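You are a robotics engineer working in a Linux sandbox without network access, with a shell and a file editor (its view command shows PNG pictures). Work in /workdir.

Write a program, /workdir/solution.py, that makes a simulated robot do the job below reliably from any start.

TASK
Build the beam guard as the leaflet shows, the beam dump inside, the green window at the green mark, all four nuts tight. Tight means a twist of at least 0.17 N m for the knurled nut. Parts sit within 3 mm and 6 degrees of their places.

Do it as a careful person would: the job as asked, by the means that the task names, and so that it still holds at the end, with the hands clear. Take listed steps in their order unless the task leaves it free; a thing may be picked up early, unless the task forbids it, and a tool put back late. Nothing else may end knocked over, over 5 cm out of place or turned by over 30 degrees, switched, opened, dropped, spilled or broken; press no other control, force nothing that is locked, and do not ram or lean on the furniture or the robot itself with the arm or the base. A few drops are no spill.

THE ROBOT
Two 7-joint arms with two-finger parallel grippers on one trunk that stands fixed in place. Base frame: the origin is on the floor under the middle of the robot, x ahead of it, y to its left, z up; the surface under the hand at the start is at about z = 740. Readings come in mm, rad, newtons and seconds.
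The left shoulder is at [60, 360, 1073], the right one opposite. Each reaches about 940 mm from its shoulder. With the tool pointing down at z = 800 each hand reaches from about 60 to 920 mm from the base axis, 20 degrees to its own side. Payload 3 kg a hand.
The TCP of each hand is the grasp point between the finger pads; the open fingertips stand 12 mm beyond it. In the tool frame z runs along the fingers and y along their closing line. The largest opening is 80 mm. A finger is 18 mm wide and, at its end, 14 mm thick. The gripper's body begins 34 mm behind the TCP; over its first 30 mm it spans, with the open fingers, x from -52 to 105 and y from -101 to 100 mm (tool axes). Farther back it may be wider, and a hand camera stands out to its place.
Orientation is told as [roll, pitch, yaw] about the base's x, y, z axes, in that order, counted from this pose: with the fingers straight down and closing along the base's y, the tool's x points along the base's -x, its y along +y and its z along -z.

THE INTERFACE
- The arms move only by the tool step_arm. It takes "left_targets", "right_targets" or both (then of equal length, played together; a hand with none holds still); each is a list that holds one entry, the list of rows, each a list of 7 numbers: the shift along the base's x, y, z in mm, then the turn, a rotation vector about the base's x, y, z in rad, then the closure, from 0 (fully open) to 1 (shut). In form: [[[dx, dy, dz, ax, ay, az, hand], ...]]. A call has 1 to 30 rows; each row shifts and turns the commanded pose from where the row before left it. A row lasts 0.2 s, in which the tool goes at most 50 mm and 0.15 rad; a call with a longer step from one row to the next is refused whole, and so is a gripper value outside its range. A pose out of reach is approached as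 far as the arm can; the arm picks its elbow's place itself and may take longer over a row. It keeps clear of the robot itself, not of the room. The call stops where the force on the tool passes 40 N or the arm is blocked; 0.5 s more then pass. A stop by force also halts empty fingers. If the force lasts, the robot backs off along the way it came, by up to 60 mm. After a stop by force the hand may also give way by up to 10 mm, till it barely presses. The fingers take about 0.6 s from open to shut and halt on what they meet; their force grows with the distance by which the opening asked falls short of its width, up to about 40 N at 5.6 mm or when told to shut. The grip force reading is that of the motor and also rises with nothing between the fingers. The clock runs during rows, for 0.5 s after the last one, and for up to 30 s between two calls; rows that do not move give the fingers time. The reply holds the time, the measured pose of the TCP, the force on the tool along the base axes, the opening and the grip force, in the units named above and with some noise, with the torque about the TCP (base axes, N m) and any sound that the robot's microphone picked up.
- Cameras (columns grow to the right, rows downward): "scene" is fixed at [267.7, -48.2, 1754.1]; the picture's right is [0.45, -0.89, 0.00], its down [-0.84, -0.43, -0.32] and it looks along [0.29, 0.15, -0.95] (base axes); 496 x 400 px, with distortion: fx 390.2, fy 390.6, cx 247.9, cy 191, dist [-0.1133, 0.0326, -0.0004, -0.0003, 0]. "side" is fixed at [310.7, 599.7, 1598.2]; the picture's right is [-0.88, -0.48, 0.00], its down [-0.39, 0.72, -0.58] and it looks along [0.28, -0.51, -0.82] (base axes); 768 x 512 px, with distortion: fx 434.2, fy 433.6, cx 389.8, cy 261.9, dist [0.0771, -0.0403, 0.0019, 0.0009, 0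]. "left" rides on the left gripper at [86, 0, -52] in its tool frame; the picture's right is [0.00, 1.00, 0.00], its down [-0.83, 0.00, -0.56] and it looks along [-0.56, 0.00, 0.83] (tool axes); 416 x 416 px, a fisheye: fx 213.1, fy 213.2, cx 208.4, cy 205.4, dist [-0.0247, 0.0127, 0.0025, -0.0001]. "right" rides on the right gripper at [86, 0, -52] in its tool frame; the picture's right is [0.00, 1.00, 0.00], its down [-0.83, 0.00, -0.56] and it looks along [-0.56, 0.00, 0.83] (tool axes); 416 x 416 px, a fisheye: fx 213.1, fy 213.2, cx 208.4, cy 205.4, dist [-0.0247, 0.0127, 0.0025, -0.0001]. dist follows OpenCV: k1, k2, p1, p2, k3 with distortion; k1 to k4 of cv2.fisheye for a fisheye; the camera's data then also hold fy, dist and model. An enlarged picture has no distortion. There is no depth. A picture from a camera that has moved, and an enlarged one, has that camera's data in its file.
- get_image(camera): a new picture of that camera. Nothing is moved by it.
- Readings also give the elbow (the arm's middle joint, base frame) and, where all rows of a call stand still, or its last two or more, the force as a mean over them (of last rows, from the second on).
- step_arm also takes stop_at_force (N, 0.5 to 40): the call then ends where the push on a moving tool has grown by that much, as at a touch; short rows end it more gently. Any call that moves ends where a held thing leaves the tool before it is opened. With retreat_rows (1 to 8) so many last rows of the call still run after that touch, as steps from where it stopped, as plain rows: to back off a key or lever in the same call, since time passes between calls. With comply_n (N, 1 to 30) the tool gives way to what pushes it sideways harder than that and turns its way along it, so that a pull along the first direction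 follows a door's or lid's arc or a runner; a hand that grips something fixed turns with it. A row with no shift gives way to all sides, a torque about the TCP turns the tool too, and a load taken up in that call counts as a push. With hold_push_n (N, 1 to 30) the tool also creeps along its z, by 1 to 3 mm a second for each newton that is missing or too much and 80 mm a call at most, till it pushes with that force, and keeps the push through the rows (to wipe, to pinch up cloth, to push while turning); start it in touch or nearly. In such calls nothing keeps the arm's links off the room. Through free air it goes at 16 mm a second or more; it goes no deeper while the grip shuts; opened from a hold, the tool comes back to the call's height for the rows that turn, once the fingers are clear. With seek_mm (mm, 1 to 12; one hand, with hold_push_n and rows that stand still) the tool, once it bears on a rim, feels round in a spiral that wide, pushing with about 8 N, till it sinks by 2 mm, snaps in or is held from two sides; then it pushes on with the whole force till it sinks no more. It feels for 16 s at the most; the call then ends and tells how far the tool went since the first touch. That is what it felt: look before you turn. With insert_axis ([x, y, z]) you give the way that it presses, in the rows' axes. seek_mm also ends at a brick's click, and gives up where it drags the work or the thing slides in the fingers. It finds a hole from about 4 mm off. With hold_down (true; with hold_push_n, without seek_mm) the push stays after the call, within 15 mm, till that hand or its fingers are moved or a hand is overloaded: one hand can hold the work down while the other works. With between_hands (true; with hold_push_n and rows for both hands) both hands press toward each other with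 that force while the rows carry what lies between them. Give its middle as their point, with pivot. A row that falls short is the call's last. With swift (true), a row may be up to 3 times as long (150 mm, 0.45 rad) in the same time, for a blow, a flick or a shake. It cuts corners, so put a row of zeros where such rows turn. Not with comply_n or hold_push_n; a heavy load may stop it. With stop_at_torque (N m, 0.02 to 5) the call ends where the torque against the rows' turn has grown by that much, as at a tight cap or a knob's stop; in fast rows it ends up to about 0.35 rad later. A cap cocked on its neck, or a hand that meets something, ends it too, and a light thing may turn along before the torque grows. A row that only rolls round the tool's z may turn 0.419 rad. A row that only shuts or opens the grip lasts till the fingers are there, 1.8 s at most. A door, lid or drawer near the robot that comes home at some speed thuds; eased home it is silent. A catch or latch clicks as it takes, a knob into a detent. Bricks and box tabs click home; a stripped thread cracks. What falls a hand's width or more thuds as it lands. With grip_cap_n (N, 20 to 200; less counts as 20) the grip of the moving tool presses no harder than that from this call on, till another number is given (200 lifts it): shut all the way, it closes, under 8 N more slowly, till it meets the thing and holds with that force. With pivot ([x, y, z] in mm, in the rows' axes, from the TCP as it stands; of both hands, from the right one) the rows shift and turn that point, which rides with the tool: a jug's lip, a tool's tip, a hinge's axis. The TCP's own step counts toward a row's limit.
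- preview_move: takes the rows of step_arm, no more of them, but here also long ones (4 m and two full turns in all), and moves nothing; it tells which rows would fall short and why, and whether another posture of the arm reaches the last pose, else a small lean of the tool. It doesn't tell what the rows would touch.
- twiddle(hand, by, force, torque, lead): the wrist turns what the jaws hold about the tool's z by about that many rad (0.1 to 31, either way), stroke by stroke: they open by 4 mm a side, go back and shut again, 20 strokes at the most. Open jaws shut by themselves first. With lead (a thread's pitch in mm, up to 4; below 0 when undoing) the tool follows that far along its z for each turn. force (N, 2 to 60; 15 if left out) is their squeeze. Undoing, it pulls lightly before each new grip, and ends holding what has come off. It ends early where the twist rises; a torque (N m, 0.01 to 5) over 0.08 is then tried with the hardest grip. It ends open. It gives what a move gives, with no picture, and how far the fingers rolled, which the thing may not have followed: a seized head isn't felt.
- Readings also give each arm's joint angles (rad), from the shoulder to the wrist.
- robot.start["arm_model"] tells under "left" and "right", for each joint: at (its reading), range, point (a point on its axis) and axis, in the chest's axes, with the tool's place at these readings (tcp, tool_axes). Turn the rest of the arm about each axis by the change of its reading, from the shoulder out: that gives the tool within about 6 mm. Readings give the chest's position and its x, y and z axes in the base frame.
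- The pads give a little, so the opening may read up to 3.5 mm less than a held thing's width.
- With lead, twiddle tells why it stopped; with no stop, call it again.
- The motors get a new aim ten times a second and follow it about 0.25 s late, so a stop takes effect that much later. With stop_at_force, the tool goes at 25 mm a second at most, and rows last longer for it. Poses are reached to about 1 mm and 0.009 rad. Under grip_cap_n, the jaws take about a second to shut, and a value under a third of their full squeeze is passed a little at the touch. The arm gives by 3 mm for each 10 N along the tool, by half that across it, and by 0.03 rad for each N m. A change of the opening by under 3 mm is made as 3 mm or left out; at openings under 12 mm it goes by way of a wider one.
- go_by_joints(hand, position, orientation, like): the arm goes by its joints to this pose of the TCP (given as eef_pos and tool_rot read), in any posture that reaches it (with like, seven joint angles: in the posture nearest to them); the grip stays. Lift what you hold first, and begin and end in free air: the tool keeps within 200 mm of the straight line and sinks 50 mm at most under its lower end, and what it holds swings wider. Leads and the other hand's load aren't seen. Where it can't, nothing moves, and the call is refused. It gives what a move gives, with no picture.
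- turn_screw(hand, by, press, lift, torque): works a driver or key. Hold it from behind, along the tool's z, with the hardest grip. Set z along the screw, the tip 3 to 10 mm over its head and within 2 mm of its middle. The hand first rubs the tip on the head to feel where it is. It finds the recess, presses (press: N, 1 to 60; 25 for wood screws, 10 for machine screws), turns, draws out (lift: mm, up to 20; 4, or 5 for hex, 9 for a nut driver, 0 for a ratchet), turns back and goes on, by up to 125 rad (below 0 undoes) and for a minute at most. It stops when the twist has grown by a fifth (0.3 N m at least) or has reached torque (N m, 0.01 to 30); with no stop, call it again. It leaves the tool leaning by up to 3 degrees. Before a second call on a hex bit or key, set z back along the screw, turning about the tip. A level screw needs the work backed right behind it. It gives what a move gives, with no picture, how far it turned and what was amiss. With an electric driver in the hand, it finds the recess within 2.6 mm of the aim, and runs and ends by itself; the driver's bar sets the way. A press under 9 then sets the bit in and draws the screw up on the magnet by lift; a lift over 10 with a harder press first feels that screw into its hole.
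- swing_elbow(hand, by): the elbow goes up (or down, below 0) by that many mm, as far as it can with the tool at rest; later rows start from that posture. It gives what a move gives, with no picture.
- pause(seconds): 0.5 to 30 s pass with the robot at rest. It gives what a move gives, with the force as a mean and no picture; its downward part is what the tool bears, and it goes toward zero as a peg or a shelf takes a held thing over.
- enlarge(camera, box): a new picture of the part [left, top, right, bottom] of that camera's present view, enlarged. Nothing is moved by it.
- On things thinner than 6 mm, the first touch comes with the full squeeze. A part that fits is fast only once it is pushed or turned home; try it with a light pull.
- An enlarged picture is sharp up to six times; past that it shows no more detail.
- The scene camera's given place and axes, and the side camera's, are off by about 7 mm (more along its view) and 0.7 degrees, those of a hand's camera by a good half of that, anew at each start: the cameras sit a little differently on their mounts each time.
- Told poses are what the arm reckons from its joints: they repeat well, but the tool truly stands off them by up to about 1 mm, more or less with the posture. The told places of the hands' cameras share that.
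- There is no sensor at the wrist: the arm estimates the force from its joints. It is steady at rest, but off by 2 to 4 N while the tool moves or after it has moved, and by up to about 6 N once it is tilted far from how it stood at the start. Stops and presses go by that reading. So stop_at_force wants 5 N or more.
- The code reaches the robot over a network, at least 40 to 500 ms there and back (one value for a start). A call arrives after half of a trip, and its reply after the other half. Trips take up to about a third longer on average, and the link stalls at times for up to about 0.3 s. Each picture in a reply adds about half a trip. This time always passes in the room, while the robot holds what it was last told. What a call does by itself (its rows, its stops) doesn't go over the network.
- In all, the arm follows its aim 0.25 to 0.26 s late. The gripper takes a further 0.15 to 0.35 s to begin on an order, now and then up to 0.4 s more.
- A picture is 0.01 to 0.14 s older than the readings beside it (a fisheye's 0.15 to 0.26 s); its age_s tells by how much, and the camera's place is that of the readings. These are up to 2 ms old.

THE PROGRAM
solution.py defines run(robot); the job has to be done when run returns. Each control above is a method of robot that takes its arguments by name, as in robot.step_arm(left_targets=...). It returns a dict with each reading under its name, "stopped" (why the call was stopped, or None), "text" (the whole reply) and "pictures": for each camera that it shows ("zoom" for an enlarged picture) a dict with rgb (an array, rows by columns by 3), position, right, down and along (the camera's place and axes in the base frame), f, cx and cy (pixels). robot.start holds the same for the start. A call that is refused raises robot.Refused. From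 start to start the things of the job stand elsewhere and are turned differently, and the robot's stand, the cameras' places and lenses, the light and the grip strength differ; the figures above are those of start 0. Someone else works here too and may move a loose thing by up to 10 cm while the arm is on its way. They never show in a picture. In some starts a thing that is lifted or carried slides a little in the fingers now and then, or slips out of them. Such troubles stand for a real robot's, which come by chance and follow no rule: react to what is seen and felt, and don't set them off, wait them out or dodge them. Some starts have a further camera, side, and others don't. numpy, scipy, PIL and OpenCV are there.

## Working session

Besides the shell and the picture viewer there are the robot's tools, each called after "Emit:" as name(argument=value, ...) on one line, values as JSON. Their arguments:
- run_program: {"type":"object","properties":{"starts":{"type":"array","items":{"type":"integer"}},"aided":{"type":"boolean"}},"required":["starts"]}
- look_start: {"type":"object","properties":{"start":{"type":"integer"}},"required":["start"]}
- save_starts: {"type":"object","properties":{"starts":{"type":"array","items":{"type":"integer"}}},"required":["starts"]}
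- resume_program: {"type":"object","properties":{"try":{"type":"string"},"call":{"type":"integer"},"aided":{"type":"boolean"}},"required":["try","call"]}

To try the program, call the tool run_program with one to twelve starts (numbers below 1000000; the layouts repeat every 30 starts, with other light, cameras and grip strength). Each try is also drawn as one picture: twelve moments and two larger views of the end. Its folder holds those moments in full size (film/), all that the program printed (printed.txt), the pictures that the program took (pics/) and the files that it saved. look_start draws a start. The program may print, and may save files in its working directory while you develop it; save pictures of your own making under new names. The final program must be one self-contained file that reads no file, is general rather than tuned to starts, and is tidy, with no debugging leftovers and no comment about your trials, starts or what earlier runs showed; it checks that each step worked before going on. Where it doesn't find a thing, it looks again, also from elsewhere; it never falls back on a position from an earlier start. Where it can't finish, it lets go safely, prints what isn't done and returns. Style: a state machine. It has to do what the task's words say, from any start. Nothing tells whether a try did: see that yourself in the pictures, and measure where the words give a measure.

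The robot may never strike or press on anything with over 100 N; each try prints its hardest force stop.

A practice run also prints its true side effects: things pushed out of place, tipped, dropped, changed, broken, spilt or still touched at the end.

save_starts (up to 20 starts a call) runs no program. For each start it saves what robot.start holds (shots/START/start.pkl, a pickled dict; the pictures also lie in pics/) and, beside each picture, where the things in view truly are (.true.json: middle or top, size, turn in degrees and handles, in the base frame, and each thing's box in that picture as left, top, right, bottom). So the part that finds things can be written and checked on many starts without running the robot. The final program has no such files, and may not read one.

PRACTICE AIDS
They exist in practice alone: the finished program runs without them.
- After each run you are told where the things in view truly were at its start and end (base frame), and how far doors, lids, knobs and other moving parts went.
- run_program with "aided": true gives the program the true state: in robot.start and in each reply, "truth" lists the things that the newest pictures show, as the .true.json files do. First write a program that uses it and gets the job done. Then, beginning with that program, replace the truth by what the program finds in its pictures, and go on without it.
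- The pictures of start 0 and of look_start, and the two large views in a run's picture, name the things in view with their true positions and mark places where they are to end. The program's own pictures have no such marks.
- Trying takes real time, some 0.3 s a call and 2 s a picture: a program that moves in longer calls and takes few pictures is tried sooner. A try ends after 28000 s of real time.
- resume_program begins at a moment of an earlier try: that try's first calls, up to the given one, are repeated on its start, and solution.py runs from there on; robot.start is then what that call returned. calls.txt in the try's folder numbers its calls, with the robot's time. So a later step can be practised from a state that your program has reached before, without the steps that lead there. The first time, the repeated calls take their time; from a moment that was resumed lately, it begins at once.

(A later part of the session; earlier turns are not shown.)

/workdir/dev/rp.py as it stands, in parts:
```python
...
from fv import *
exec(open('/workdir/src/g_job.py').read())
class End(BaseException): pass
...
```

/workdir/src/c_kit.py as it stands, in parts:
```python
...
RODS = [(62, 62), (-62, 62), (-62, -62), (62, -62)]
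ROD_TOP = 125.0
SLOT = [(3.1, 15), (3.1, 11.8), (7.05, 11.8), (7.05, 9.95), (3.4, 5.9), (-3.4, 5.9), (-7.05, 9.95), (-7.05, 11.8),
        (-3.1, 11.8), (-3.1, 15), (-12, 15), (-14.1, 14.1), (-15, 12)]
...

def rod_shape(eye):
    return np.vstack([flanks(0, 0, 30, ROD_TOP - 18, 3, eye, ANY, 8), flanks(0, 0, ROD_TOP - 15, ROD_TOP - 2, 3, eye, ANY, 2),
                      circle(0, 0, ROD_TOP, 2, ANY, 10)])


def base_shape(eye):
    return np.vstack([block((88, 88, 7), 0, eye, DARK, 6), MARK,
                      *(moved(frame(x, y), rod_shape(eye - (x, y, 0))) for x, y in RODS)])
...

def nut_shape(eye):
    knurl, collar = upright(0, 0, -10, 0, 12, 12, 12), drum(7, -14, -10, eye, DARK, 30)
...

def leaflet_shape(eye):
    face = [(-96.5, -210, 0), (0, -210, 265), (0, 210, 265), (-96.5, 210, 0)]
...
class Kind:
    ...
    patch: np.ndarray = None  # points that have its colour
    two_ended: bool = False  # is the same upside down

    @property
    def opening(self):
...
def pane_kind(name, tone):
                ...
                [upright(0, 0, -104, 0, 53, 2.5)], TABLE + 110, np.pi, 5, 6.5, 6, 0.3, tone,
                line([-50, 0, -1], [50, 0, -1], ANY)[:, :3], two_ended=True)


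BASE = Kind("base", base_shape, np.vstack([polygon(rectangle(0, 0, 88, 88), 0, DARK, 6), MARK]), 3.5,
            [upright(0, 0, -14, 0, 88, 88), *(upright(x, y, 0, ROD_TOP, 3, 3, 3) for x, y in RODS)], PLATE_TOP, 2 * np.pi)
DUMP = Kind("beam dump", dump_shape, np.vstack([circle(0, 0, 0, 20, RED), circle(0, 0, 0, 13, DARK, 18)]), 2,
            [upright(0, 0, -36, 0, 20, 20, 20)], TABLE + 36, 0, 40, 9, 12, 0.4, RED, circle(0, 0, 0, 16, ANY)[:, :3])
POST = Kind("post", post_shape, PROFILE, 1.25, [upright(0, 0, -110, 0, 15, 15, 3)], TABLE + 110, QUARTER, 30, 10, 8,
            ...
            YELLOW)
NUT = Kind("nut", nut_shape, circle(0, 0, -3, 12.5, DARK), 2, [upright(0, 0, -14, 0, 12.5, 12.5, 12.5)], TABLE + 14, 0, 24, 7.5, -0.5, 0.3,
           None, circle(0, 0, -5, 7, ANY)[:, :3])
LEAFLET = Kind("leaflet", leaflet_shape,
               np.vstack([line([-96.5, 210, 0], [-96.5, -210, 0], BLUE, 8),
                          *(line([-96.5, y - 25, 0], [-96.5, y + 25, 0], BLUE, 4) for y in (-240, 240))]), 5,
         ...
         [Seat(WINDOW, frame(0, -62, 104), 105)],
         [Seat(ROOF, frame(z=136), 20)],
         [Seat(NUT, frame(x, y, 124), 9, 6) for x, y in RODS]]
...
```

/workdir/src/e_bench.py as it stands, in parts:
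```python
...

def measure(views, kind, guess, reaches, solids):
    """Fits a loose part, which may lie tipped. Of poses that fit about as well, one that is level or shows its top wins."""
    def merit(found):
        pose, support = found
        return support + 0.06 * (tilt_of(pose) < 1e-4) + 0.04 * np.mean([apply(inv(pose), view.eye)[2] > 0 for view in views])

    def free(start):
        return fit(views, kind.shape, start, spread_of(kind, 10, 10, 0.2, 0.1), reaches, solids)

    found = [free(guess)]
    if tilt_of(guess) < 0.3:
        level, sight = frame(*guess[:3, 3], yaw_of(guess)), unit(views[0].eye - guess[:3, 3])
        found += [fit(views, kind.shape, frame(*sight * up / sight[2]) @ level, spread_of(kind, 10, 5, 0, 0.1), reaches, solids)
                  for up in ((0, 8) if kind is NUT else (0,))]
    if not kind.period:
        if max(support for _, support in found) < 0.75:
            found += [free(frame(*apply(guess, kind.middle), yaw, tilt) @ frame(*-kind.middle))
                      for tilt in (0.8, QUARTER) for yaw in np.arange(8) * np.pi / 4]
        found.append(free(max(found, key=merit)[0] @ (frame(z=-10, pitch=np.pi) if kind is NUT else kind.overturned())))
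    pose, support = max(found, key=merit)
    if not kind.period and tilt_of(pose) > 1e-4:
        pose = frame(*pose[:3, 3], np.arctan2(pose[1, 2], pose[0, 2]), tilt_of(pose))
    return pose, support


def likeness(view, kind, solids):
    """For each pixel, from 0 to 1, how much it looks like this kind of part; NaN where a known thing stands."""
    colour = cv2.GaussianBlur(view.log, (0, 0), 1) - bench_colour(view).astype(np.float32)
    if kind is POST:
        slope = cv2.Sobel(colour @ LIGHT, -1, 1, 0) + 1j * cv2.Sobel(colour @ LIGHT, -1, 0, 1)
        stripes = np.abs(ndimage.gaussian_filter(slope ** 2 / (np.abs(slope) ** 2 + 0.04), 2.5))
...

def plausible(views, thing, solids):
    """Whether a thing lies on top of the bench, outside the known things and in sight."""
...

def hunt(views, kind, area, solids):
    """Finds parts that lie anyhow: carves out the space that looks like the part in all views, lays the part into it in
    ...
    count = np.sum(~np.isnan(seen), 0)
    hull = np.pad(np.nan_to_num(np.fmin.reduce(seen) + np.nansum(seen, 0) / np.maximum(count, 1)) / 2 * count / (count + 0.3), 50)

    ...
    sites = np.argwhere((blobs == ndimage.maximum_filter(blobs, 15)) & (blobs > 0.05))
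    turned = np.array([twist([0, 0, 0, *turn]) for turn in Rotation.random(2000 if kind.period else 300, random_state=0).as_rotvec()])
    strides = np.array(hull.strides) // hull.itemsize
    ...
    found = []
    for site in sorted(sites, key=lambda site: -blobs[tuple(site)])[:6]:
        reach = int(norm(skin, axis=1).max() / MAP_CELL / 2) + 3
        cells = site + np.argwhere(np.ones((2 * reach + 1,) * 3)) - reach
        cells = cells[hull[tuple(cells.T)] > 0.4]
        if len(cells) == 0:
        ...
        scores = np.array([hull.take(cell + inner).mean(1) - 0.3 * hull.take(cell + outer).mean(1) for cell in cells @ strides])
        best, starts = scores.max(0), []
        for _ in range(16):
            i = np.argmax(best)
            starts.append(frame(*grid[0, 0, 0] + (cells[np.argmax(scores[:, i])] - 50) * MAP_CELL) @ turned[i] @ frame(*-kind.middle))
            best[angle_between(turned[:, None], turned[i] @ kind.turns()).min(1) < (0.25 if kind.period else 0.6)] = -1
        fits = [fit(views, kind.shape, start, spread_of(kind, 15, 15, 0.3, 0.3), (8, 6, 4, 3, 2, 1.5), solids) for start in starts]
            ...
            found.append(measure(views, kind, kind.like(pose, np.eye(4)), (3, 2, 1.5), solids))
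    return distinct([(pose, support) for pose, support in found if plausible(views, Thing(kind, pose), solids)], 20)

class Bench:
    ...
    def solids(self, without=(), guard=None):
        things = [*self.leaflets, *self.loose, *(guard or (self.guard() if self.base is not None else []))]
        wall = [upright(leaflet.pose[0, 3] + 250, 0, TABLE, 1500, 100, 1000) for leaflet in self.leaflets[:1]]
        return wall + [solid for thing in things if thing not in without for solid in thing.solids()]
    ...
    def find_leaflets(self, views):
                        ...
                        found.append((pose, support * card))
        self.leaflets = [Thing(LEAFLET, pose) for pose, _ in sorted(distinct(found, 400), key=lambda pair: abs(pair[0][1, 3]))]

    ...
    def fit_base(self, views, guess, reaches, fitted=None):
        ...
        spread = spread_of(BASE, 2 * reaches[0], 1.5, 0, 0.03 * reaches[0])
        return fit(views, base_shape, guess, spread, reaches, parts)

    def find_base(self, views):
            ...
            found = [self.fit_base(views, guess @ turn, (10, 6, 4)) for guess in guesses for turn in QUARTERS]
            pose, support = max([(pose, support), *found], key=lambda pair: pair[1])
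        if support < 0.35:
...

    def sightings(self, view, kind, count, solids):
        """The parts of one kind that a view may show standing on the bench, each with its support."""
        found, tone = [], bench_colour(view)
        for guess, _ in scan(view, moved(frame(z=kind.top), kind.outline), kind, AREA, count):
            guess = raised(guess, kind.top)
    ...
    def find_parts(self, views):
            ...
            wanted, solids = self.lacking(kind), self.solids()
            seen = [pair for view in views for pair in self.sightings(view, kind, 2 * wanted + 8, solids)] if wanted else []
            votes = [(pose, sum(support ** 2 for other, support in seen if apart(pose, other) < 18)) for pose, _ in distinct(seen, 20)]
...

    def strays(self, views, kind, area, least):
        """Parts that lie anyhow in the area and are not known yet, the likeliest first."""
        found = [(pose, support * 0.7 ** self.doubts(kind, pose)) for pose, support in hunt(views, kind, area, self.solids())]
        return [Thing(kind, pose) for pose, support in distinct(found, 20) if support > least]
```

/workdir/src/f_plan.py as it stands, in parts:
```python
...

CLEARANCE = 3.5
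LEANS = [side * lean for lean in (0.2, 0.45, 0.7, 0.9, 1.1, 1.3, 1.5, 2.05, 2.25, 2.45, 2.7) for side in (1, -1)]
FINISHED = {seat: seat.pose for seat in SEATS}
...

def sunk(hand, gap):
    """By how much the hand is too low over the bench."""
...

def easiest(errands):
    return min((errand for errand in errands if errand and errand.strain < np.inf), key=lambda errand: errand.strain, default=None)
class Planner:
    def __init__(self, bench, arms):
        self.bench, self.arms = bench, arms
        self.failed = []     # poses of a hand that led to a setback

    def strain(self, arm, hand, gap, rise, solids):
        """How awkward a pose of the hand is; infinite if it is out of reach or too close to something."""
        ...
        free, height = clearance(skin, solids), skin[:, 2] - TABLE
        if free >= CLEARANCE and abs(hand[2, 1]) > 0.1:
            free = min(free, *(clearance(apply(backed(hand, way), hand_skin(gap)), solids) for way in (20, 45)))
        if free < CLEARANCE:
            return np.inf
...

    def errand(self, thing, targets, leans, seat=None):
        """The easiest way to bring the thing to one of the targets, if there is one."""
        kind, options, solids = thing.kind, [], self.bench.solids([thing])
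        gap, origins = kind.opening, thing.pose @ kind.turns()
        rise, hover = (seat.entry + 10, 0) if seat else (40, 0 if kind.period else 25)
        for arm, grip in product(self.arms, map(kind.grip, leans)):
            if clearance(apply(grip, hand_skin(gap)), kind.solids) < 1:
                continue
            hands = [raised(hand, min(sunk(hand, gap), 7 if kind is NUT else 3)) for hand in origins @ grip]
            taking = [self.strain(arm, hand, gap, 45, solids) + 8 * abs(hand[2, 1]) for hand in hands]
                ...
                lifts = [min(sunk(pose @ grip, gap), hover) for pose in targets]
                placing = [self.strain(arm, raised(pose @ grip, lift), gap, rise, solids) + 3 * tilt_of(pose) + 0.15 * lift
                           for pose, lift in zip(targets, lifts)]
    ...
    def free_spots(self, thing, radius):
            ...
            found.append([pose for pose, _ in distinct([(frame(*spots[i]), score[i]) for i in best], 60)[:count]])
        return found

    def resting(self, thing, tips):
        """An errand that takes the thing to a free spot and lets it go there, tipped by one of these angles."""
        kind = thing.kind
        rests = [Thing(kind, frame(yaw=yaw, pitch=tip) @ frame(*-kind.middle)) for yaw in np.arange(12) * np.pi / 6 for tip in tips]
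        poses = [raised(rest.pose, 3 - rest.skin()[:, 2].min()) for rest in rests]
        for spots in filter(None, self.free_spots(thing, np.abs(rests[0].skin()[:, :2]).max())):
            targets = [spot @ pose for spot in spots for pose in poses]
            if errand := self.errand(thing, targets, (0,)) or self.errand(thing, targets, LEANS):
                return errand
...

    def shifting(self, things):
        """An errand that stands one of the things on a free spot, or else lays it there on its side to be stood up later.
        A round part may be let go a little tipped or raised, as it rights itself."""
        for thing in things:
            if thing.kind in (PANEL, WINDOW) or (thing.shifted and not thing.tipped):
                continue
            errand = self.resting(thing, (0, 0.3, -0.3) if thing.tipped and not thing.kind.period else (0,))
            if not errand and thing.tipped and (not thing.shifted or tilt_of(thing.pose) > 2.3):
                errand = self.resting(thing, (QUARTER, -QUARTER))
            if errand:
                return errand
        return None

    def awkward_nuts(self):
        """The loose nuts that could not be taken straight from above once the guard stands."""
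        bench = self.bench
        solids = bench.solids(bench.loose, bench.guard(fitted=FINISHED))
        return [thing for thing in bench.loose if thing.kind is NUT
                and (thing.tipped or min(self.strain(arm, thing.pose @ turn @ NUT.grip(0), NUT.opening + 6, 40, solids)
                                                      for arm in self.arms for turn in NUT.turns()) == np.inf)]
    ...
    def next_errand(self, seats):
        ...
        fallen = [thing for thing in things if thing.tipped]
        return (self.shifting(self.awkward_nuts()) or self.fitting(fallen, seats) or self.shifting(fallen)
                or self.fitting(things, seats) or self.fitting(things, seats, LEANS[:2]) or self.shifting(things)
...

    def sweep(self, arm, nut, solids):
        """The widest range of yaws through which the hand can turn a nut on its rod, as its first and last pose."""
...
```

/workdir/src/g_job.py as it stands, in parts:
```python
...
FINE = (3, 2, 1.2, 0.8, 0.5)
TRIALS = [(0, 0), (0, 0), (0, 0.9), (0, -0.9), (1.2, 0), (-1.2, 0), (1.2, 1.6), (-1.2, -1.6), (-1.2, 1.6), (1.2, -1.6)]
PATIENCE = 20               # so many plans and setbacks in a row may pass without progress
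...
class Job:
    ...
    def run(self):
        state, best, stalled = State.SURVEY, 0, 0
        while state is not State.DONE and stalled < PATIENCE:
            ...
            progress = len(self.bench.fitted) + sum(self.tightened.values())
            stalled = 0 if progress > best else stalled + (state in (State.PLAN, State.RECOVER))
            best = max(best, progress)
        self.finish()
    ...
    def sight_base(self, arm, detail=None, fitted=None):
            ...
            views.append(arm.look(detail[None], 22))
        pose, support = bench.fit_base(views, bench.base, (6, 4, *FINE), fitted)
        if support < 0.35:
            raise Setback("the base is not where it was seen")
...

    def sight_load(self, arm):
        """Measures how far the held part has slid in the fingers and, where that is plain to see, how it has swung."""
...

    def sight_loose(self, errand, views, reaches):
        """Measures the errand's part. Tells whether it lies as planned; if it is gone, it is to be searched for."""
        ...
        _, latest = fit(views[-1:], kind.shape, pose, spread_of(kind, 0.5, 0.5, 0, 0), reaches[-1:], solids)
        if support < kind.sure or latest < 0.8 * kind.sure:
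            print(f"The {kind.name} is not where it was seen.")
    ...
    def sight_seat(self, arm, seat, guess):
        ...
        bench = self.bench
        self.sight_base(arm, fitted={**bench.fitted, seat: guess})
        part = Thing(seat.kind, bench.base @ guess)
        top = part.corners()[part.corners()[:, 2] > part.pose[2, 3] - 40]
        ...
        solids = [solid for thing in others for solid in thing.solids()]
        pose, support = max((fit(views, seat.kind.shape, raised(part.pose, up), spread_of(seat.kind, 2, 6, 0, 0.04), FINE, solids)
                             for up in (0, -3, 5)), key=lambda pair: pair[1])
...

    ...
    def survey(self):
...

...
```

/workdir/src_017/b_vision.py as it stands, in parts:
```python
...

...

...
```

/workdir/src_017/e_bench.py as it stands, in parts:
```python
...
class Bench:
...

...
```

```bash
cd /workdir/dev; cp -r ../src ../src_018; cat > e1.py <<'E'
from ed import ed
ed('c_kit.py',
('def rod_shape(eye):','def base_shape'),
'''def rod_shape(eye):
    rim, face = circle(0, 0, ROD_TOP - 0.5, 2.6, ANY, 16), circle(0, 0, ROD_TOP, 2.1, ANY, 12)
    return np.vstack([flanks(0, 0, 30, ROD_TOP - 18, 3, eye, ANY, 8), flanks(0, 0, ROD_TOP - 14, ROD_TOP - 1.5, 3, eye, ANY, 1.5),
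                      rim[rim[:, :2] @ eye[:2] < 0], face[face[:, :2] @ eye[:2] > 0]])


''',
('def nut_shape(eye):','def leaflet_shape'),
'''def roofed_shape(eye):
    return np.vstack([base_shape(eye), moved(frame(z=ROOF_TOP), roof_shape(eye - (0, 0, ROOF_TOP)))])


def nut_shape(eye):
    knurl, collar = drum(12.1, -10, 0, eye, DARK, 60), drum(7, -14, -10, eye, ANY, 30)
    if eye[2] < -14:
        rim = circle(0, 0, -14, 7, ANY, 30)
        collar = np.vstack([collar, rim[rim[:, :2] @ eye[:2] > 49]])
    edges = [knurl, collar[~upright(0, 0, -10, 0, 12, 12, 12).hides(collar[:, :3], eye) & ((collar[:, 2] < -11) | (eye[2] < -14))]]
    if abs(eye[2] + 7) > 7:
        edges.append(circle(0, 0, 0 if eye[2] > 0 else -14, 3.25, ANY, 12))
    return np.vstack(edges)


''',
'ROD_TOP = 125.0\n','ROD_TOP, ROOF_TOP = 125.0, 136.0\n',
'Seat(ROOF, frame(z=136), 20)','Seat(ROOF, frame(z=ROOF_TOP), 20)',
('NUT = Kind(','LEAFLET = '),
'''NUT = Kind("nut", nut_shape, circle(0, 0, -3, 12.5, DARK), 2,
           [upright(0, 0, -10, 0, 12.5, 12.5, 12.5), upright(0, 0, -14, -10, 7, 7, 7)], TABLE + 14, 0, 24, 7.5, -0.5, 0.3,
           None, circle(0, 0, -5, 7, ANY)[:, :3], rights=0.8)
''',
'circle(0, 0, 0, 16, ANY)[:, :3])','circle(0, 0, 0, 16, ANY)[:, :3],\n            rights=0.5)',
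'''    two_ended: bool = False  # is the same upside down
''','''    two_ended: bool = False  # is the same upside down
    rights: float = 0.0      # the tilt from which it falls back on its foot
''')
ed('e_bench.py',
('def measure(','def likeness'),
'''def measure(views, kind, guess, reaches, solids):
    """Fits a loose part, which may lie anyhow. Of poses that fit about as well, one that is level or shows its top wins."""
    def merit(found):
        pose, support = found
        sunken = max(TABLE - 1.5 - Thing(kind, pose).skin()[:, 2].min(), 0)
        shows_top = np.mean([apply(inv(pose), view.eye)[2] > 0 for view in views])
        return support + 0.06 * (abs(pose[2, 2]) > 1 - 1e-8) + 0.03 * shows_top - 0.04 * sunken

    def near(start, lean):
        return fit(views, kind.shape, start, spread_of(kind, 10, 10 if lean else 5, lean, 0.1), reaches, solids)

    def turned(yaw, tilt, up=0):
        return frame(*middle + up * sight / sight[2], yaw, tilt) @ frame(*-kind.middle)

    middle = apply(guess, kind.middle)
    sight, found = unit(views[0].eye - middle), [near(guess, 0.2)]
    if tilt_of(guess) < 0.3 or not kind.period:
        found += [near(turned(yaw_of(guess), 0, up), 0) for up in (0, -5, 7)]
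    if not kind.period:
        found += [near(turned(0, np.pi, up), 0) for up in (0, -5)]
        if max(support for _, support in found) < 0.75:
            found += [near(turned(yaw, tilt), 0.2) for tilt in (0.8, QUARTER) for yaw in np.arange(8) * np.pi / 4]
        found.append(near(max(found, key=merit)[0] @ kind.overturned(), 0.2))
    pose, support = max(found, key=merit)
    if not kind.period and tilt_of(pose) > 1e-4:
        pose = frame(*pose[:3, 3], np.arctan2(pose[1, 2], pose[0, 2]), tilt_of(pose))
    return pose, support


''',
('def plausible(','def hunt'),
'''def aloft(points, solids):
    """How far points hang over the bench, its low trays and the known things."""
    return min([points[:, 2].min() - TABLE - 25, *(solid.distance(points).min() for solid in solids)])


def plausible(views, thing, solids):
    """Whether a thing rests on the bench or on something, outside the known things and in sight."""
    skin = thing.skin()
    core, middle = thing.middle + 0.7 * (skin - thing.middle), thing.middle[None]
    sights = sum(view.shows(middle)[0] and not any(solid.hides(middle, view.eye)[0] for solid in solids) for view in views)
    buried = sum(np.mean(solid.distance(core) <= 0) for solid in solids)
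    return skin[:, 2].min() > TABLE - 6 and aloft(skin, solids) < 6 and buried < 0.15 and sights > 0


''',
('    hull = np.pad(','    turned = np.array'),
'''    hull = np.nan_to_num(np.fmin.reduce(seen) + np.nansum(seen, 0) / np.maximum(count, 1)) / 2 * count / (count + 0.3)

    skin = kind.solids[0].skin(max(kind.solids[0].half) / 2.1) - kind.middle
    body, radius = skin - 2 * np.sign(skin) * (np.abs(skin) > 2), norm(skin, axis=1).max()
    size = np.clip(np.median(kind.solids[0].half), 8, 25) / MAP_CELL
    inside, around = (ndimage.gaussian_filter(hull, k * size, mode=("nearest", "nearest", "constant")) for k in (0.6, 1.5))
    blobs = inside - around
    sites = np.argwhere((blobs == ndimage.maximum_filter(blobs, 15)) & (blobs > 0.05))
    sites = [site for site in sorted(sites, key=lambda site: -blobs[tuple(site)]) if aloft(grid[tuple(site)][None], solids) < radius]
    hull = np.pad(hull, 50)
''',
('    for site in sorted(sites, key=lambda site: -blobs[tuple(site)])[:6]:','        cells = cells[hull'),
'''    for site in sites[:6]:
        reach = int(radius / MAP_CELL / 2) + 3
        cells = site + 50 + np.argwhere(np.ones((2 * reach + 1,) * 3)) - reach
''',
'wall = [upright(leaflet.pose[0, 3] + 250, 0, TABLE, 1500, 100, 1000) for leaflet in self.leaflets[:1]]',
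'wall = [upright(leaflet.pose[0, 3] + 250, 0, TABLE, 1500, 100, 1000) for leaflet in self.leaflets]',
'[Thing(LEAFLET, pose) for pose, _ in sorted(distinct(found, 400), key=lambda pair: abs(pair[0][1, 3]))]','[Thing(LEAFLET, pose) for pose, _ in distinct(found, 400)]',
'        return fit(views, base_shape, guess, spread, reaches, parts)',
'        return fit(views, roofed_shape if STEPS[-2][0] in self.fitted else base_shape, guess, spread, reaches, parts)',
('    def strays(',None),
'''    def strays(self, views, kind, area, least):
        """Parts that stand or lie anyhow in the area and are not known yet, the likeliest first."""
        area, solids = np.r_[np.maximum(area[:2], AREA[:2]), np.minimum(area[2:], AREA[2:])], self.solids()
        standing = distinct([pair for view in views for pair in self.sightings(view, kind, area, 4, solids)], 20)
        found = hunt(views, kind, area, solids) + [measure(views, kind, pose, (6, 4, 2.5, 1.5), solids) for pose, _ in standing]
        found = [(pose, support * 0.7 ** self.doubts(kind, pose)) for pose, support in found if plausible(views, Thing(kind, pose), solids)]
        return [Thing(kind, pose) for pose, support in distinct(found, 20) if support > least]


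''',
'def sightings(self, view, kind, count, solids):','def sightings(self, view, kind, area, count, solids):',
'kind.outline), kind, AREA, count):','kind.outline), kind, area, count):',
'self.sightings(view, kind, 2 * wanted + 8, solids)','self.sightings(view, kind, AREA, 2 * wanted + 8, solids)',
'    return distinct([(pose, support) for pose, support in found if plausible(views, Thing(kind, pose), solids)], 20)','    return found')
E
python3 e1.py; cat > t30.py <<'E'
from st import *
for run in sys.argv[1:]:
    n,V=surveys(run)[0]; j=job_at(run,44); b=j.bench; T=truth(int(run.split('start')[1])%30); t=time.time(); b.find_parts(V); out=[]
    for th in b.loose:
        c=apply(th.pose,[0,0,-(th.kind.top-TABLE)/2 if th.kind not in(PANEL,WINDOW) else -52])
        d=min(np.abs(np.array(x.get('centre',x.get('top')))-c).max() for x in T if x['name']==NAMES[th.kind])
        if d>2 or tilt_of(th.pose)>.1: out.append(f'{th.kind.name}{S(th.pose)[[0,1,2,4]].round()} {d:.1f}')
    print(run,len(b.loose),out,f'{time.time()-t:.0f}s')
E
python3 t30.py 018_start2 018_start7 018_start11 018_start12; python3 t29.py | tail -1; python3 t23.py
```

```text
018_start2 14 ['blue panel[ 494. -173.  849.   -0.] 3.3', 'nut[425. 158. 759.  48.] 3.1'] 23s
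018_start7 14 ['blue panel[ 611. -285.  848.   -0.] 2.0', 'blue panel[ 488. -285.  846.   -0.] 4.5'] 23s
018_start11 14 ['blue panel[ 492. -241.  848.   -0.] 3.7', 'green window[ 531. -239.  848.    0.] 2.1', 'nut[ 342. -192.  760.    0.] 5.8', 'nut[410. -57. 752.  85.] 1.1'] 22s
018_start12 14 ['blue panel[ 678. -245.  846.    0.] 3.5', 'green window[ 635. -253.  847.    0.] 2.7'] 28s
[(array([350.,  90., 753.]), np.float64(0.59)), (array([209., 133., 754.]), np.float64(0.2))]
017_start13 16s (array([ 607., -184.,  760.]), 83, 0.51) (array([458.,   2., 844.]), 48, 0.24) (array([ 397., -265.,  876.]), 15, 0.36)
017_start19 12s (array([ 429., -342.,  758.]), 91, 0.8) (array([ 595., -442.,  775.]), 83, 0.44) (array([ 429., -341.,  762.]), 89, 0.78)
017_start5 3s (array([666., -32., 773.]), 0, 0.58)
014_start1 4s (array([ 549., -167.,  771.]), 87, 0.6)
017_start6 10s (array([486., 106., 750.]), 0, 0.84) (array([576., -85., 767.]), 50, 0.4) (array([633., -87., 749.]), 54, 0.35)
```

```bash
cd /workdir/dev; cat > t31.py <<'E'
from st import *
out=[]
for run,g in(('018_start7',frame(484,-285,850,np.radians(90))),('018_start12',None),('018_start11','nut')):
    n,V=surveys(run)[0]; j=job_at(run,44); b=j.bench; T=truth(int(run.split('start')[1])%30)
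    if isinstance(g,str):
        th=[t for t in b.loose if t.kind is NUT and apart(t.pose,frame(342,-192))<10][0]
        p,s=measure(V,NUT,th.pose,(6,4,2.5,1.5),b.solids([th])); print(S(th.pose),S(p),s)
        out+=[('n',crop(v,th.middle,40,300,draw(v,NUT.shape,p,r=6))) for v in V if v.shows(th.middle[None])[0]][:4]; continue
    if g is None:
        t=min((t for t in T if t['name']=='guard panel'),key=lambda t:abs(t['centre'][0]-678)); g=frame(*t['centre'][:2],850,np.radians(t['yaw']))
    th=min(b.loose,key=lambda t:apart(t.pose,g)); print(S(g),S(th.pose))
    for sol in([],b.solids([th])):
      for st in(g,th.pose):
        p,s=fit(V,PANEL.shape,st,spread_of(PANEL,10,5,0,.1),(6,4,2.5,1.5),sol); print(len(sol),S(p),round(s,2))
    out+=[('p',crop(v,apply(g,[0,0,-40]),90,450,draw(v,PANEL.shape,g,r=8))) for v in V if v.shows(g[None,:3,3])[0]][:4]
show(out,cols=4)
E
python3 t31.py
```

```text
[ 484. -285.  850.    0.    0.   90.] [ 488.14 -285.09  847.44   -0.      0.     86.06]
0 [ 484.97 -284.28  848.67   -0.     -0.     89.72] 0.47
0 [ 488.39 -284.95  846.89   -0.     -0.     85.76] 0.41
29 [ 484.97 -284.28  848.67   -0.     -0.     89.72] 0.47
29 [ 488.39 -284.95  846.89   -0.     -0.     85.76] 0.41
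[ 675. -246.  850.    0.    0.  -79.] [ 677.59 -244.74  847.44   -0.      0.     97.88]
0 [ 676.1  -245.21  848.01   -0.     -0.    -79.7 ] 0.38
0 [ 677.77 -244.61  847.77   -0.      0.     97.71] 0.35
27 [ 676.09 -245.23  847.98   -0.     -0.    -79.65] 0.42
27 [ 677.75 -244.63  847.88   -0.      0.     97.69] 0.39
[ 342.34 -191.35  754.2     0.     -0.      0.  ] [ 342.44 -191.66  759.8     0.      0.      0.  ] 0.9689239096586353
```

View /workdir/tmp/a.png

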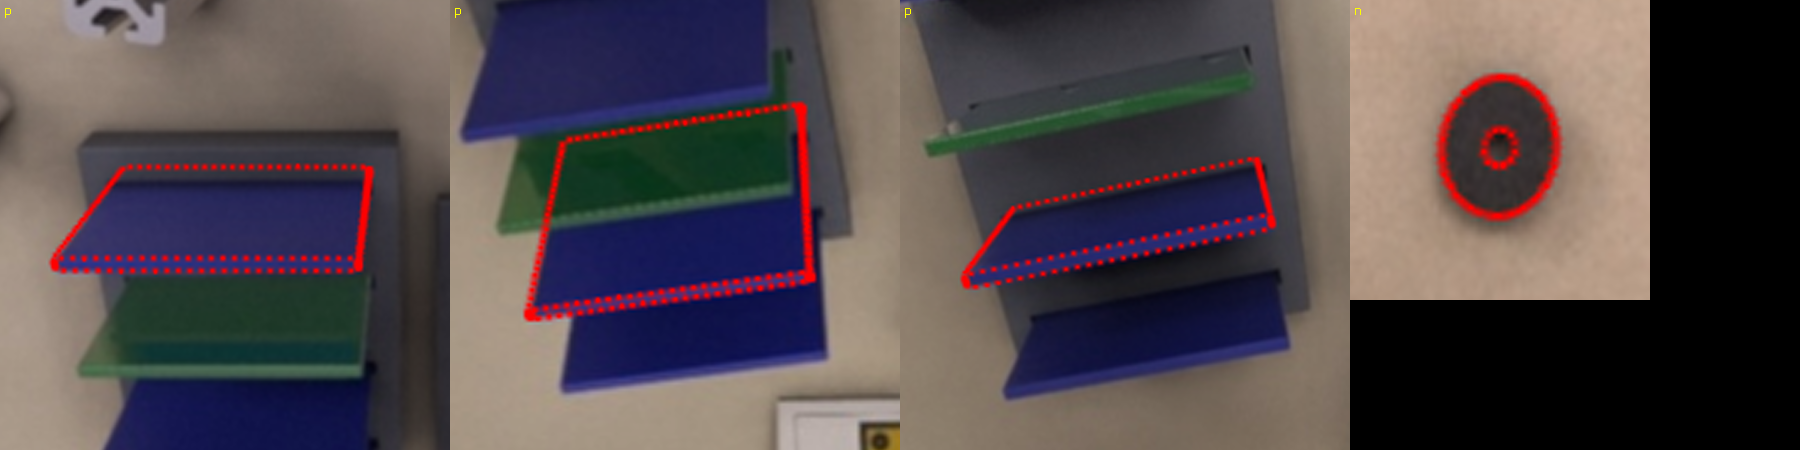

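```bash
cd /workdir/dev; cat > e2.py <<'E'
from ed import ed
ed('e_bench.py',
'''        sunken = max(TABLE - 1.5 - Thing(kind, pose).skin()[:, 2].min(), 0)
''','''        height = Thing(kind, pose).skin()[:, 2].min() - TABLE
''',
'+ 0.03 * shows_top - 0.04 * sunken','+ 0.03 * shows_top + np.interp(height, (-12, -1.5, 1.5, 5), (-0.4, 0, 0, -0.04))',
'''        found += [near(turned(yaw_of(guess), 0, up), 0) for up in (0, -5, 7)]
''','''        found += [near(turned(yaw_of(guess), 0, up), 0) for up in (0, -5, 7)]
        found += [near(turned(yaw_of(guess) + turn, 0), 0) for turn in (-0.07, 0.07) if kind.period]
''',
"Of poses that fit about as well, one that is level or shows its top wins.","Of poses that fit about as well, one wins that is level, shows its top and\n    rests on the bench.")
E
python3 e2.py;  python3 t30.py 018_start2 018_start7 018_start11 018_start12
```

```text
018_start2 14 ['blue panel[ 494. -173.  849.   -0.] 3.3', 'roof[446. 296. 768.  -0.] 2.5', 'nut[425. 158. 759.  48.] 3.1'] 24s
018_start7 14 ['blue panel[ 611. -285.  848.   -0.] 2.0', 'blue panel[ 488. -285.  846.   -0.] 4.5'] 18s
018_start11 14 ['blue panel[ 572. -239.  843.    0.] 6.8', 'green window[ 531. -239.  848.    0.] 2.1', 'nut[410. -57. 752.  85.] 1.1'] 22s
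018_start12 14 ['blue panel[ 677. -245.  847.    0.] 3.0', 'green window[ 635. -253.  847.    0.] 2.6'] 22s
```

```bash
cd /workdir/dev; cat > t32.py <<'E'
from st import *
for run in ('018_start2','018_start7','018_start11','018_start12'):
    n,V=surveys(run)[0]; j=job_at(run,44); b=j.bench; T=truth(int(run.split('start')[1])%30)
    for th in b.loose:
        if th.kind not in(PANEL,WINDOW): continue
        t=min((t for t in T if t['name']==NAMES[th.kind]),key=lambda t:norm(th.pose[:2,3]-t['centre'][:2])); g=frame(*t['centre'][:2],850,np.radians(t['yaw'])); g=th.kind.like(g,th.pose)
        row=[]
        for sol in([],[upright(0,0,-110,-84,70,30).moved(th.pose)]):
            F=[fit(V,th.kind.shape,th.pose@frame(0,y,0,yaw),spread_of(PANEL,10,5,0,.1),(6,4,2.5,1.5),sol) for y in(0,-3,3) for yaw in (0,-.06,.06)]
            for p,s in(F[0],max(F,key=lambda f:f[1])): row.append(f'{S(inv(g)@p)[[1,2,5]].round(1)} {s:.2f}')
        print(run[9:],th.kind.name[:2],*row)
E
python3 t32.py
```

```text
2 bl [ 0.6 -0.7 -0.3] 0.48 [ 0.4 -1.1 -0.5] 0.49 [ 0.5 -0.8 -0.3] 0.61 [ 0.5 -0.9 -0.2] 0.61
2 bl [-0.1 -1.7 -0.1] 0.49 [-0.1 -1.7 -0. ] 0.50 [ 0.1 -1.5 -0.2] 0.58 [ 0.1 -1.5 -0.2] 0.59
2 bl [-3.3 -0.5  3.5] 0.41 [-0.4 -0.2  0.5] 0.50 [-0.3 -0.2  0.4] 0.72 [ 0.  -0.3 -0. ] 0.73
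2 gr [ 0.1  0.2 -1.3] 0.37 [ 0.1  0.3 -1.4] 0.38 [ 0.1  0.2 -1.3] 0.50 [-1.   0.4 -0.3] 0.51
7 bl [-0.3 -1.1  0.5] 0.58 [-0.3 -1.1  0.5] 0.58 [-0.6 -1.7  0.2] 0.50 [-0.4 -1.3  0.4] 0.60
7 bl [-0.9 -2.1  0.3] 0.47 [-0.8 -2.   0.5] 0.49 [-0.7 -1.9  0.5] 0.62 [-0.7 -1.9  0.5] 0.62
7 bl [-4.4 -3.1 -4.2] 0.41 [-1.5 -2.2 -0.8] 0.43 [-2.  -3.1 -1.6] 0.63 [-2.  -3.1 -1.6] 0.63
7 gr [-0.5 -1.9  0.3] 0.40 [-0.5 -1.9  0.3] 0.41 [-0.5 -1.9  0.3] 0.53 [-0.5 -1.9  0.3] 0.54
11 bl [-0.6 -1.7  0.2] 0.52 [-0.6 -1.7  0.2] 0.52 [-0.7 -1.9  0.3] 0.60 [-0.7 -1.9  0.3] 0.61
11 bl [ 0.  -0.7  0.3] 0.45 [ 0.  -0.7  0.4] 0.47 [-0.  -0.8  0.3] 0.59 [ 0.  -0.8  0.3] 0.60
11 bl [-3.5 -1.  -3.5] 0.37 [1.9 4.7 0.7] 0.47 [-1.2 -1.4 -0.9] 0.71 [-1.  -1.3 -0.7] 0.71
11 gr [-0.6 -1.9  0.1] 0.38 [-0.6 -2.   0.2] 0.38 [-0.6 -1.9  0.1] 0.52 [-0.6 -2.   0.2] 0.52
12 bl [-0.4 -0.6 -0.8] 0.48 [-0.  -0.2 -0.5] 0.53 [-0.6 -1.  -0.9] 0.62 [-0.6 -1.  -0.9] 0.62
12 bl [-0.1 -0.5 -0.2] 0.47 [-0.  -0.4 -0.3] 0.48 [-0.  -0.4 -0.2] 0.64 [-0.1 -0.5 -0.2] 0.65
12 bl [-3.  -2.2 -3.3] 0.35 [-1.9 -2.8 -1.2] 0.41 [-2.9 -2.  -3.4] 0.45 [-1.9 -2.9 -1.3] 0.54
12 gr [-2.  -2.5  0. ] 0.41 [-2.  -2.5  0. ] 0.41 [-2.  -2.5  0. ] 0.57 [-1.9 -2.5 -0. ] 0.57
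```

```bash
cd /workdir/dev; cat > e3.py <<'E'
from ed import ed
ed('c_kit.py',
'''    rights: float = 0.0      # the tilt from which it falls back on its foot
''','''    rights: float = 0.0      # the tilt from which it falls back on its foot
    rack: tuple = ()         # what hides its foot while it waits
''',
'two_ended=True)\n\n\nBASE','two_ended=True, rack=(upright(0, 0, -110, -84, 70, 30),))\n\n\nBASE')
ed('e_bench.py',
'''        height = Thing(kind, pose).skin()[:, 2].min() - TABLE
''','''        height = 0 if kind.period else Thing(kind, pose).skin()[:, 2].min() - TABLE
''',
'''    middle = apply(guess, kind.middle)
''','''    middle = apply(guess, kind.middle)
    solids = [*solids, *(rack.moved(guess) for rack in kind.rack if tilt_of(guess) < 0.3)]
''')
ed('f_plan.py',
'CLEARANCE = 3.5\n','CLEARANCES = (3.5, 0.7)     # wanted round the hand, and enough at a pinch\n',
'(0.2, 0.45, 0.7, 0.9, 1.1, 1.3, 1.5, 2.05, 2.25, 2.45, 2.7)','(0.2, 0.45, 0.7, 0.85, 1.0, 1.15, 1.3, 1.5, 2.05, 2.25, 2.45, 2.6, 2.8, 3.1)',
('def sunk(','def easiest'),
'''def sunk(hand, gap, floor=TABLE):
    """By how much the fingers are too low over a floor, or the rest of the hand over the bench."""
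    heights = hand_skin(gap) @ hand[2, :3] + hand[2, 3]
    return max(floor + 1.5 - heights.min(), TABLE + 11 - heights[:len(HAND_SKIN)].min(), 0)


''',
'''        self.failed = []     # poses of a hand that led to a setback
''','''        self.failed = []     # poses of a hand that led to a setback
        self.margin = CLEARANCES[0]
''',
'if free >= CLEARANCE and abs','if free >= self.margin and abs',
'if free < CLEARANCE:','if free < self.margin:',
'def errand(self, thing, targets, leans, seat=None):\n        """The easiest way to bring the thing to one of the targets, if there is one."""',
'def errand(self, thing, targets, leans, seat=None, hover=0):\n        """The easiest way to bring the thing to one of the targets, or to at most hover over it, if there is one."""',
'''        rise, hover = (seat.entry + 10, 0) if seat else (40, 0 if kind.period else 25)
''','''        rise, foot = seat.entry + 10 if seat else 40, thing.skin()[:, 2].min()
        floor = foot + 3 if foot > TABLE + 6 else TABLE
''',
'min(sunk(hand, gap), 7 if kind is NUT else 3)','min(sunk(hand, gap, floor), 7 if kind is NUT else 3)',
'+ 3 * tilt_of(pose) + 0.15 * lift','+ 3 * tilt_of(pose) + 0.2 * lift',
'def resting(self, thing, tips):\n        """An errand that takes the thing to a free spot and lets it go there, tipped by one of these angles."""',
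'def resting(self, thing, tips, hover):\n        """An errand that takes the thing to a free spot and lets it go there, tipped either way by one of these angles."""',
'frame(yaw=yaw, pitch=tip) @ frame(*-kind.middle)) for yaw in np.arange(12) * np.pi / 6 for tip in tips]',
'frame(yaw=yaw, pitch=tip) @ frame(*-kind.middle))\n                 for yaw in np.arange(12) * np.pi / 6 for tip in np.unique(np.outer(tips, (1, -1)))]',
'if errand := self.errand(thing, targets, (0,)) or self.errand(thing, targets, LEANS):',
'if errand := self.errand(thing, targets, (0,), None, hover) or self.errand(thing, targets, LEANS, None, hover):',
('    def shifting(','    def awkward_nuts'),
'''    def shifting(self, things):
        """An errand that takes one of the things to a free spot: stood up if that can be done, else turned half of the way,
        else as it lies. A round part may be let go tipped, as it rights itself."""
        for thing in things:
            kind, overturned = thing.kind, tilt_of(thing.pose) > 2.3
            if kind.rack or (thing.shifted and not thing.tipped):
                continue
            ways = [(np.linspace(0, kind.rights, 4), 6 * kind.rights) if thing.tipped else ((0,), 0)]
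            ways += [((1.3, QUARTER, 1.8), 32)] * overturned
            ways += [((np.pi if overturned else QUARTER,), 0)] * (thing.tipped and not thing.shifted)
            for tips, hover in ways:
                if errand := self.resting(thing, tips, hover):
                    return errand
        return None

''',
('        return (self.shifting(self.awkward_nuts())','    def sweep'),
'''        for self.margin in CLEARANCES:
            errand = (self.shifting(self.awkward_nuts()) or self.fitting(fallen, seats) or self.shifting(fallen)
                      or self.fitting(things, seats) or self.fitting(things, seats, LEANS[:2]) or self.shifting(things)
                      or self.shifting(self.blockers(things)) or self.fitting(things, seats, LEANS))
            if errand:
                break
        self.margin = CLEARANCES[0]
        return errand

''',
'(thing.tipped or min(','(thing.tipped or min(',
'thing.pose @ turn @ NUT.grip(0), NUT.opening + 6','raised(thing.pose @ turn, 2.5), NUT.opening + 6')
ed('g_job.py',
'TRIALS = [(0, 0), (0, 0), (0, 0.9), (0, -0.9), (1.2, 0), (-1.2, 0), (1.2, 1.6), (-1.2, -1.6), (-1.2, 1.6), (1.2, -1.6)]',
'TRIALS = [(0, 0), (0, 0), (0, 0.9), (0, -0.9), (1.3, 0), (-1.3, 0), (2.5, 0), (-2.5, 0), *product((1.3, -1.3), (1.7, -1.7))]',
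'''        pose, support = bench.fit_base(views, bench.base, (6, 4, *FINE), fitted)
''','''        pose, support = best(bench.fit_base(views, bench.base, (*wide, 6, 4, *FINE), fitted) for wide in ((), (20, 10)))
''',
('    def sight_load(','    def sight_loose'),
'''    def sight_rod(self, arm, place):
        """Measures the tip of the rod at a place from two sides, and corrects the base by it."""
        bench = self.bench
        rod = bench.base @ frame(*place[:2, 3])
        tip = apply(rod, [[0, 0, ROD_TOP - 6]])
        views = [arm.look(tip, 16)]
        self.step_aside(arm, 45)
        views.append(arm.look(tip, 16))
        solids = [solid for thing in bench.guard()[1:] for solid in thing.solids()]
        pose, support = best(fit(views, rod_shape, rod @ frame(*shift), (3, 3, 1.5, 0, 0, 0), FINE, solids)
                             for shift in ((0, 0), *product((2, -2), repeat=2)))
        if support < 0.4:
            raise Setback("a rod is not where it was seen")
        bench.base = frame(*(pose - rod)[:3, 3]) @ bench.base

    def sight_load(self, arm):
        """Measures how far the held part has slid in the fingers and, where that is plain to see, how it has swung."""
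        kind, hold = arm.load.kind, inv(self.errand.grip)
        view = arm.look(Thing(kind, arm.pose @ arm.load.pose).corners(), 15)
        view.screen = arm.solids(load=False)
        found, turn = [], 0.01 if kind.period else 0
        for slid in (0, 4, 8, 12, 16):
            pose, support = fit([view], kind.shape, raised(view.hand @ hold, -slid), (0.02, 0.5, 6, 0.004, 0.001, turn), FINE)
            found.append((pose, support - 0.003 * slid))
        for slid, swing in product((0, 8), (-0.3, -0.12, 0, 0.12, 0.3)):
            start = raised(view.hand @ frame(pitch=swing) @ hold, -slid)
            pose, support = fit([view], kind.shape, start, (4, 0.5, 6, 0.005, 0.1, turn), (5, *FINE))
            found.append((pose, 0.72 * support))
        pose, support = best(found)
        if support < 0.72 * kind.sure:
            raise Setback(f"the {kind.name} does not sit in the fingers as it should")
        arm.load.pose = inv(view.hand) @ pose

''',
'if support < kind.sure or latest < 0.8 * kind.sure:','if support < kind.sure or latest < 0.8 * kind.sure or not plausible(views, Thing(kind, pose), solids):',
'''        self.sight_base(arm, fitted={**bench.fitted, seat: guess})
''','''        if seat.kind is not ROOF:
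            self.sight_base(arm, fitted={**bench.fitted, seat: guess})
''',
'''        pose, support = max((fit(views, seat.kind.shape, raised(part.pose, up), spread_of(seat.kind, 2, 6, 0, 0.04), FINE, solids)
                             for up in (0, -3, 5)), key=lambda pair: pair[1])
''','''        pose, support = best(fit(views, seat.kind.shape, raised(part.pose, up), spread_of(seat.kind, 2, 6, 0, 0.04), FINE, solids)
                             for up in (0, -3, 5))
''',
'''        bench.find_leaflets(views)
        bench.find_base(views)
''','''        if not bench.fitted:
            bench.find_leaflets(views)
        bench.find_base(views)
''',
'''        bench.find_leaflets(views)
        bench.map_room(views)
''','''        bench.map_room(views)
''',
'''        arm.move(frame(-distance - 5) @ hand, step=3, stop_at_force=30)
        arm.move(frame(5) @ arm.aim)
''','''        arm.move(frame(-distance - 11) @ hand, step=3, stop_at_force=30)
        arm.move(frame(11) @ arm.aim)
''',
'if errand.seat and self.sighted_by is not arm:','if errand.seat and (self.sighted_by is not arm or kind is ROOF):',
'''        hold = inv(arm.pose) @ errand.origin
''','''        errand.grip = inv(errand.origin) @ arm.pose
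''',
'arm.load = Thing(kind, hold)','arm.load = Thing(kind, inv(errand.grip))',
'''        if tilt_of(target) < 0.5:
''','''        if tilt_of(target) < thing.kind.rights + 0.1:
''',
'''            self.sight_base(arm, apply(bench.base, [*place[:2, 3], ROD_TOP - 5]) if seat.kind in (POST, NUT) else None)
''','''            if seat.kind is not ROOF:
                self.sight_base(arm, apply(bench.base, [*place[:2, 3], ROD_TOP - 5]) if seat.kind is POST else None)
            if seat.kind is NUT:
                self.sight_rod(arm, place)
''',
'if not self.put(arm, aim, seat.entry, TRIALS):','if not self.put(arm, aim, seat.entry, TRIALS[:4] if seat.kind.rack else TRIALS):',
'norm(error[:2]) < (4 if seat.kind in (PANEL, WINDOW) else 2.5) and','norm(error[:2]) < 4 and',
'''        state, best, stalled = State.SURVEY, 0, 0''','''        state, record, stalled = State.SURVEY, 0, 0''',
'stalled = 0 if progress > best else','stalled = 0 if progress > record else','best = max(best, progress)','record = max(record, progress)')
ed('b_vision.py','def fit_mount(','''def best(fits):
    return max(fits, key=lambda pair: pair[1])


def fit_mount(''')
ed('e_bench.py','max([(pose, support), *found], key=lambda pair: pair[1])','best([(pose, support), *found])',
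'''        best, starts = scores.max(0), []''','''        peaks, starts = scores.max(0), []''','i = np.argmax(best)','i = np.argmax(peaks)','            best[angle_between','            peaks[angle_between')
s=open('/workdir/src/b_vision.py').read(); i=s.index('def scan(')
import re
open('/workdir/src/b_vision.py','w').write(s[:i]+re.sub(r'\bbest\b(?! matches| first)','top',s[i:]).replace('best_yaw','top_yaw'))
E
python3 e3.py; sed -n '/^def scan/,$p' ../src/b_vision.py | grep -n top | head -12; cd ..; sh mk.sh z_dev.py 0; cd dev; (python3 t30.py 018_start2 018_start7 018_start11 018_start12 &  python3 t13.py 2 7 11 12 15; wait) 2>&1 | cut -c1-700
```

```text
17:    top, top_yaw = np.zeros(size), np.zeros(size)
27:        top_yaw[score > top] = yaw
28:        top = np.maximum(top, score)
30:    top, top_yaw, grid = (a[rim:len(shown) - rim, rim:shown.shape[1] - rim] for a in (top, top_yaw, grid))
31:    peaks = np.argwhere((top > 0.2) & (top == cv2.dilate(np.ascontiguousarray(top), np.ones((11, 11)))))
32:    peaks = sorted(map(tuple, peaks), key=lambda peak: -top[peak])[:count]
33:    return [(frame(*grid[peak][:2], 0, top_yaw[peak]), top[peak]) for peak in peaks]
== 2 out of reach 0 | Traceback (most recent call last):
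  File "/workdir/dev/t13.py", line 19, in <module>
    e=e or P.next_errand(seats)
           ~~~~~~~~~~~~~^^^^^^^
  File "<string>", line 149, in next_errand
  File "<string>", line 123, in shifting
TypeError: can't multiply sequence by non-int of type 'numpy.bool'
018_start2 14 ['roof[446. 296. 768.  -0.] 2.5', 'nut[425. 158. 759.  48.] 3.1'] 17s
018_start7 14 ['blue panel[ 486. -284.  847.    1.] 2.7', 'roof[437. 167. 768.   0.] 2.6'] 19s
018_start11 14 ['post[ 413. -244.  848.    0.] 2.3', 'blue panel[ 490. -241.  847.   -0.] 2.7', 'green window[ 531. -239.  848.    0.] 2.1', 'nut[410. -57. 752.  85.] 1.1'] 16s
018_start12 14 ['green window[ 635. -253.  847.    0.] 2.6'] 16s
```

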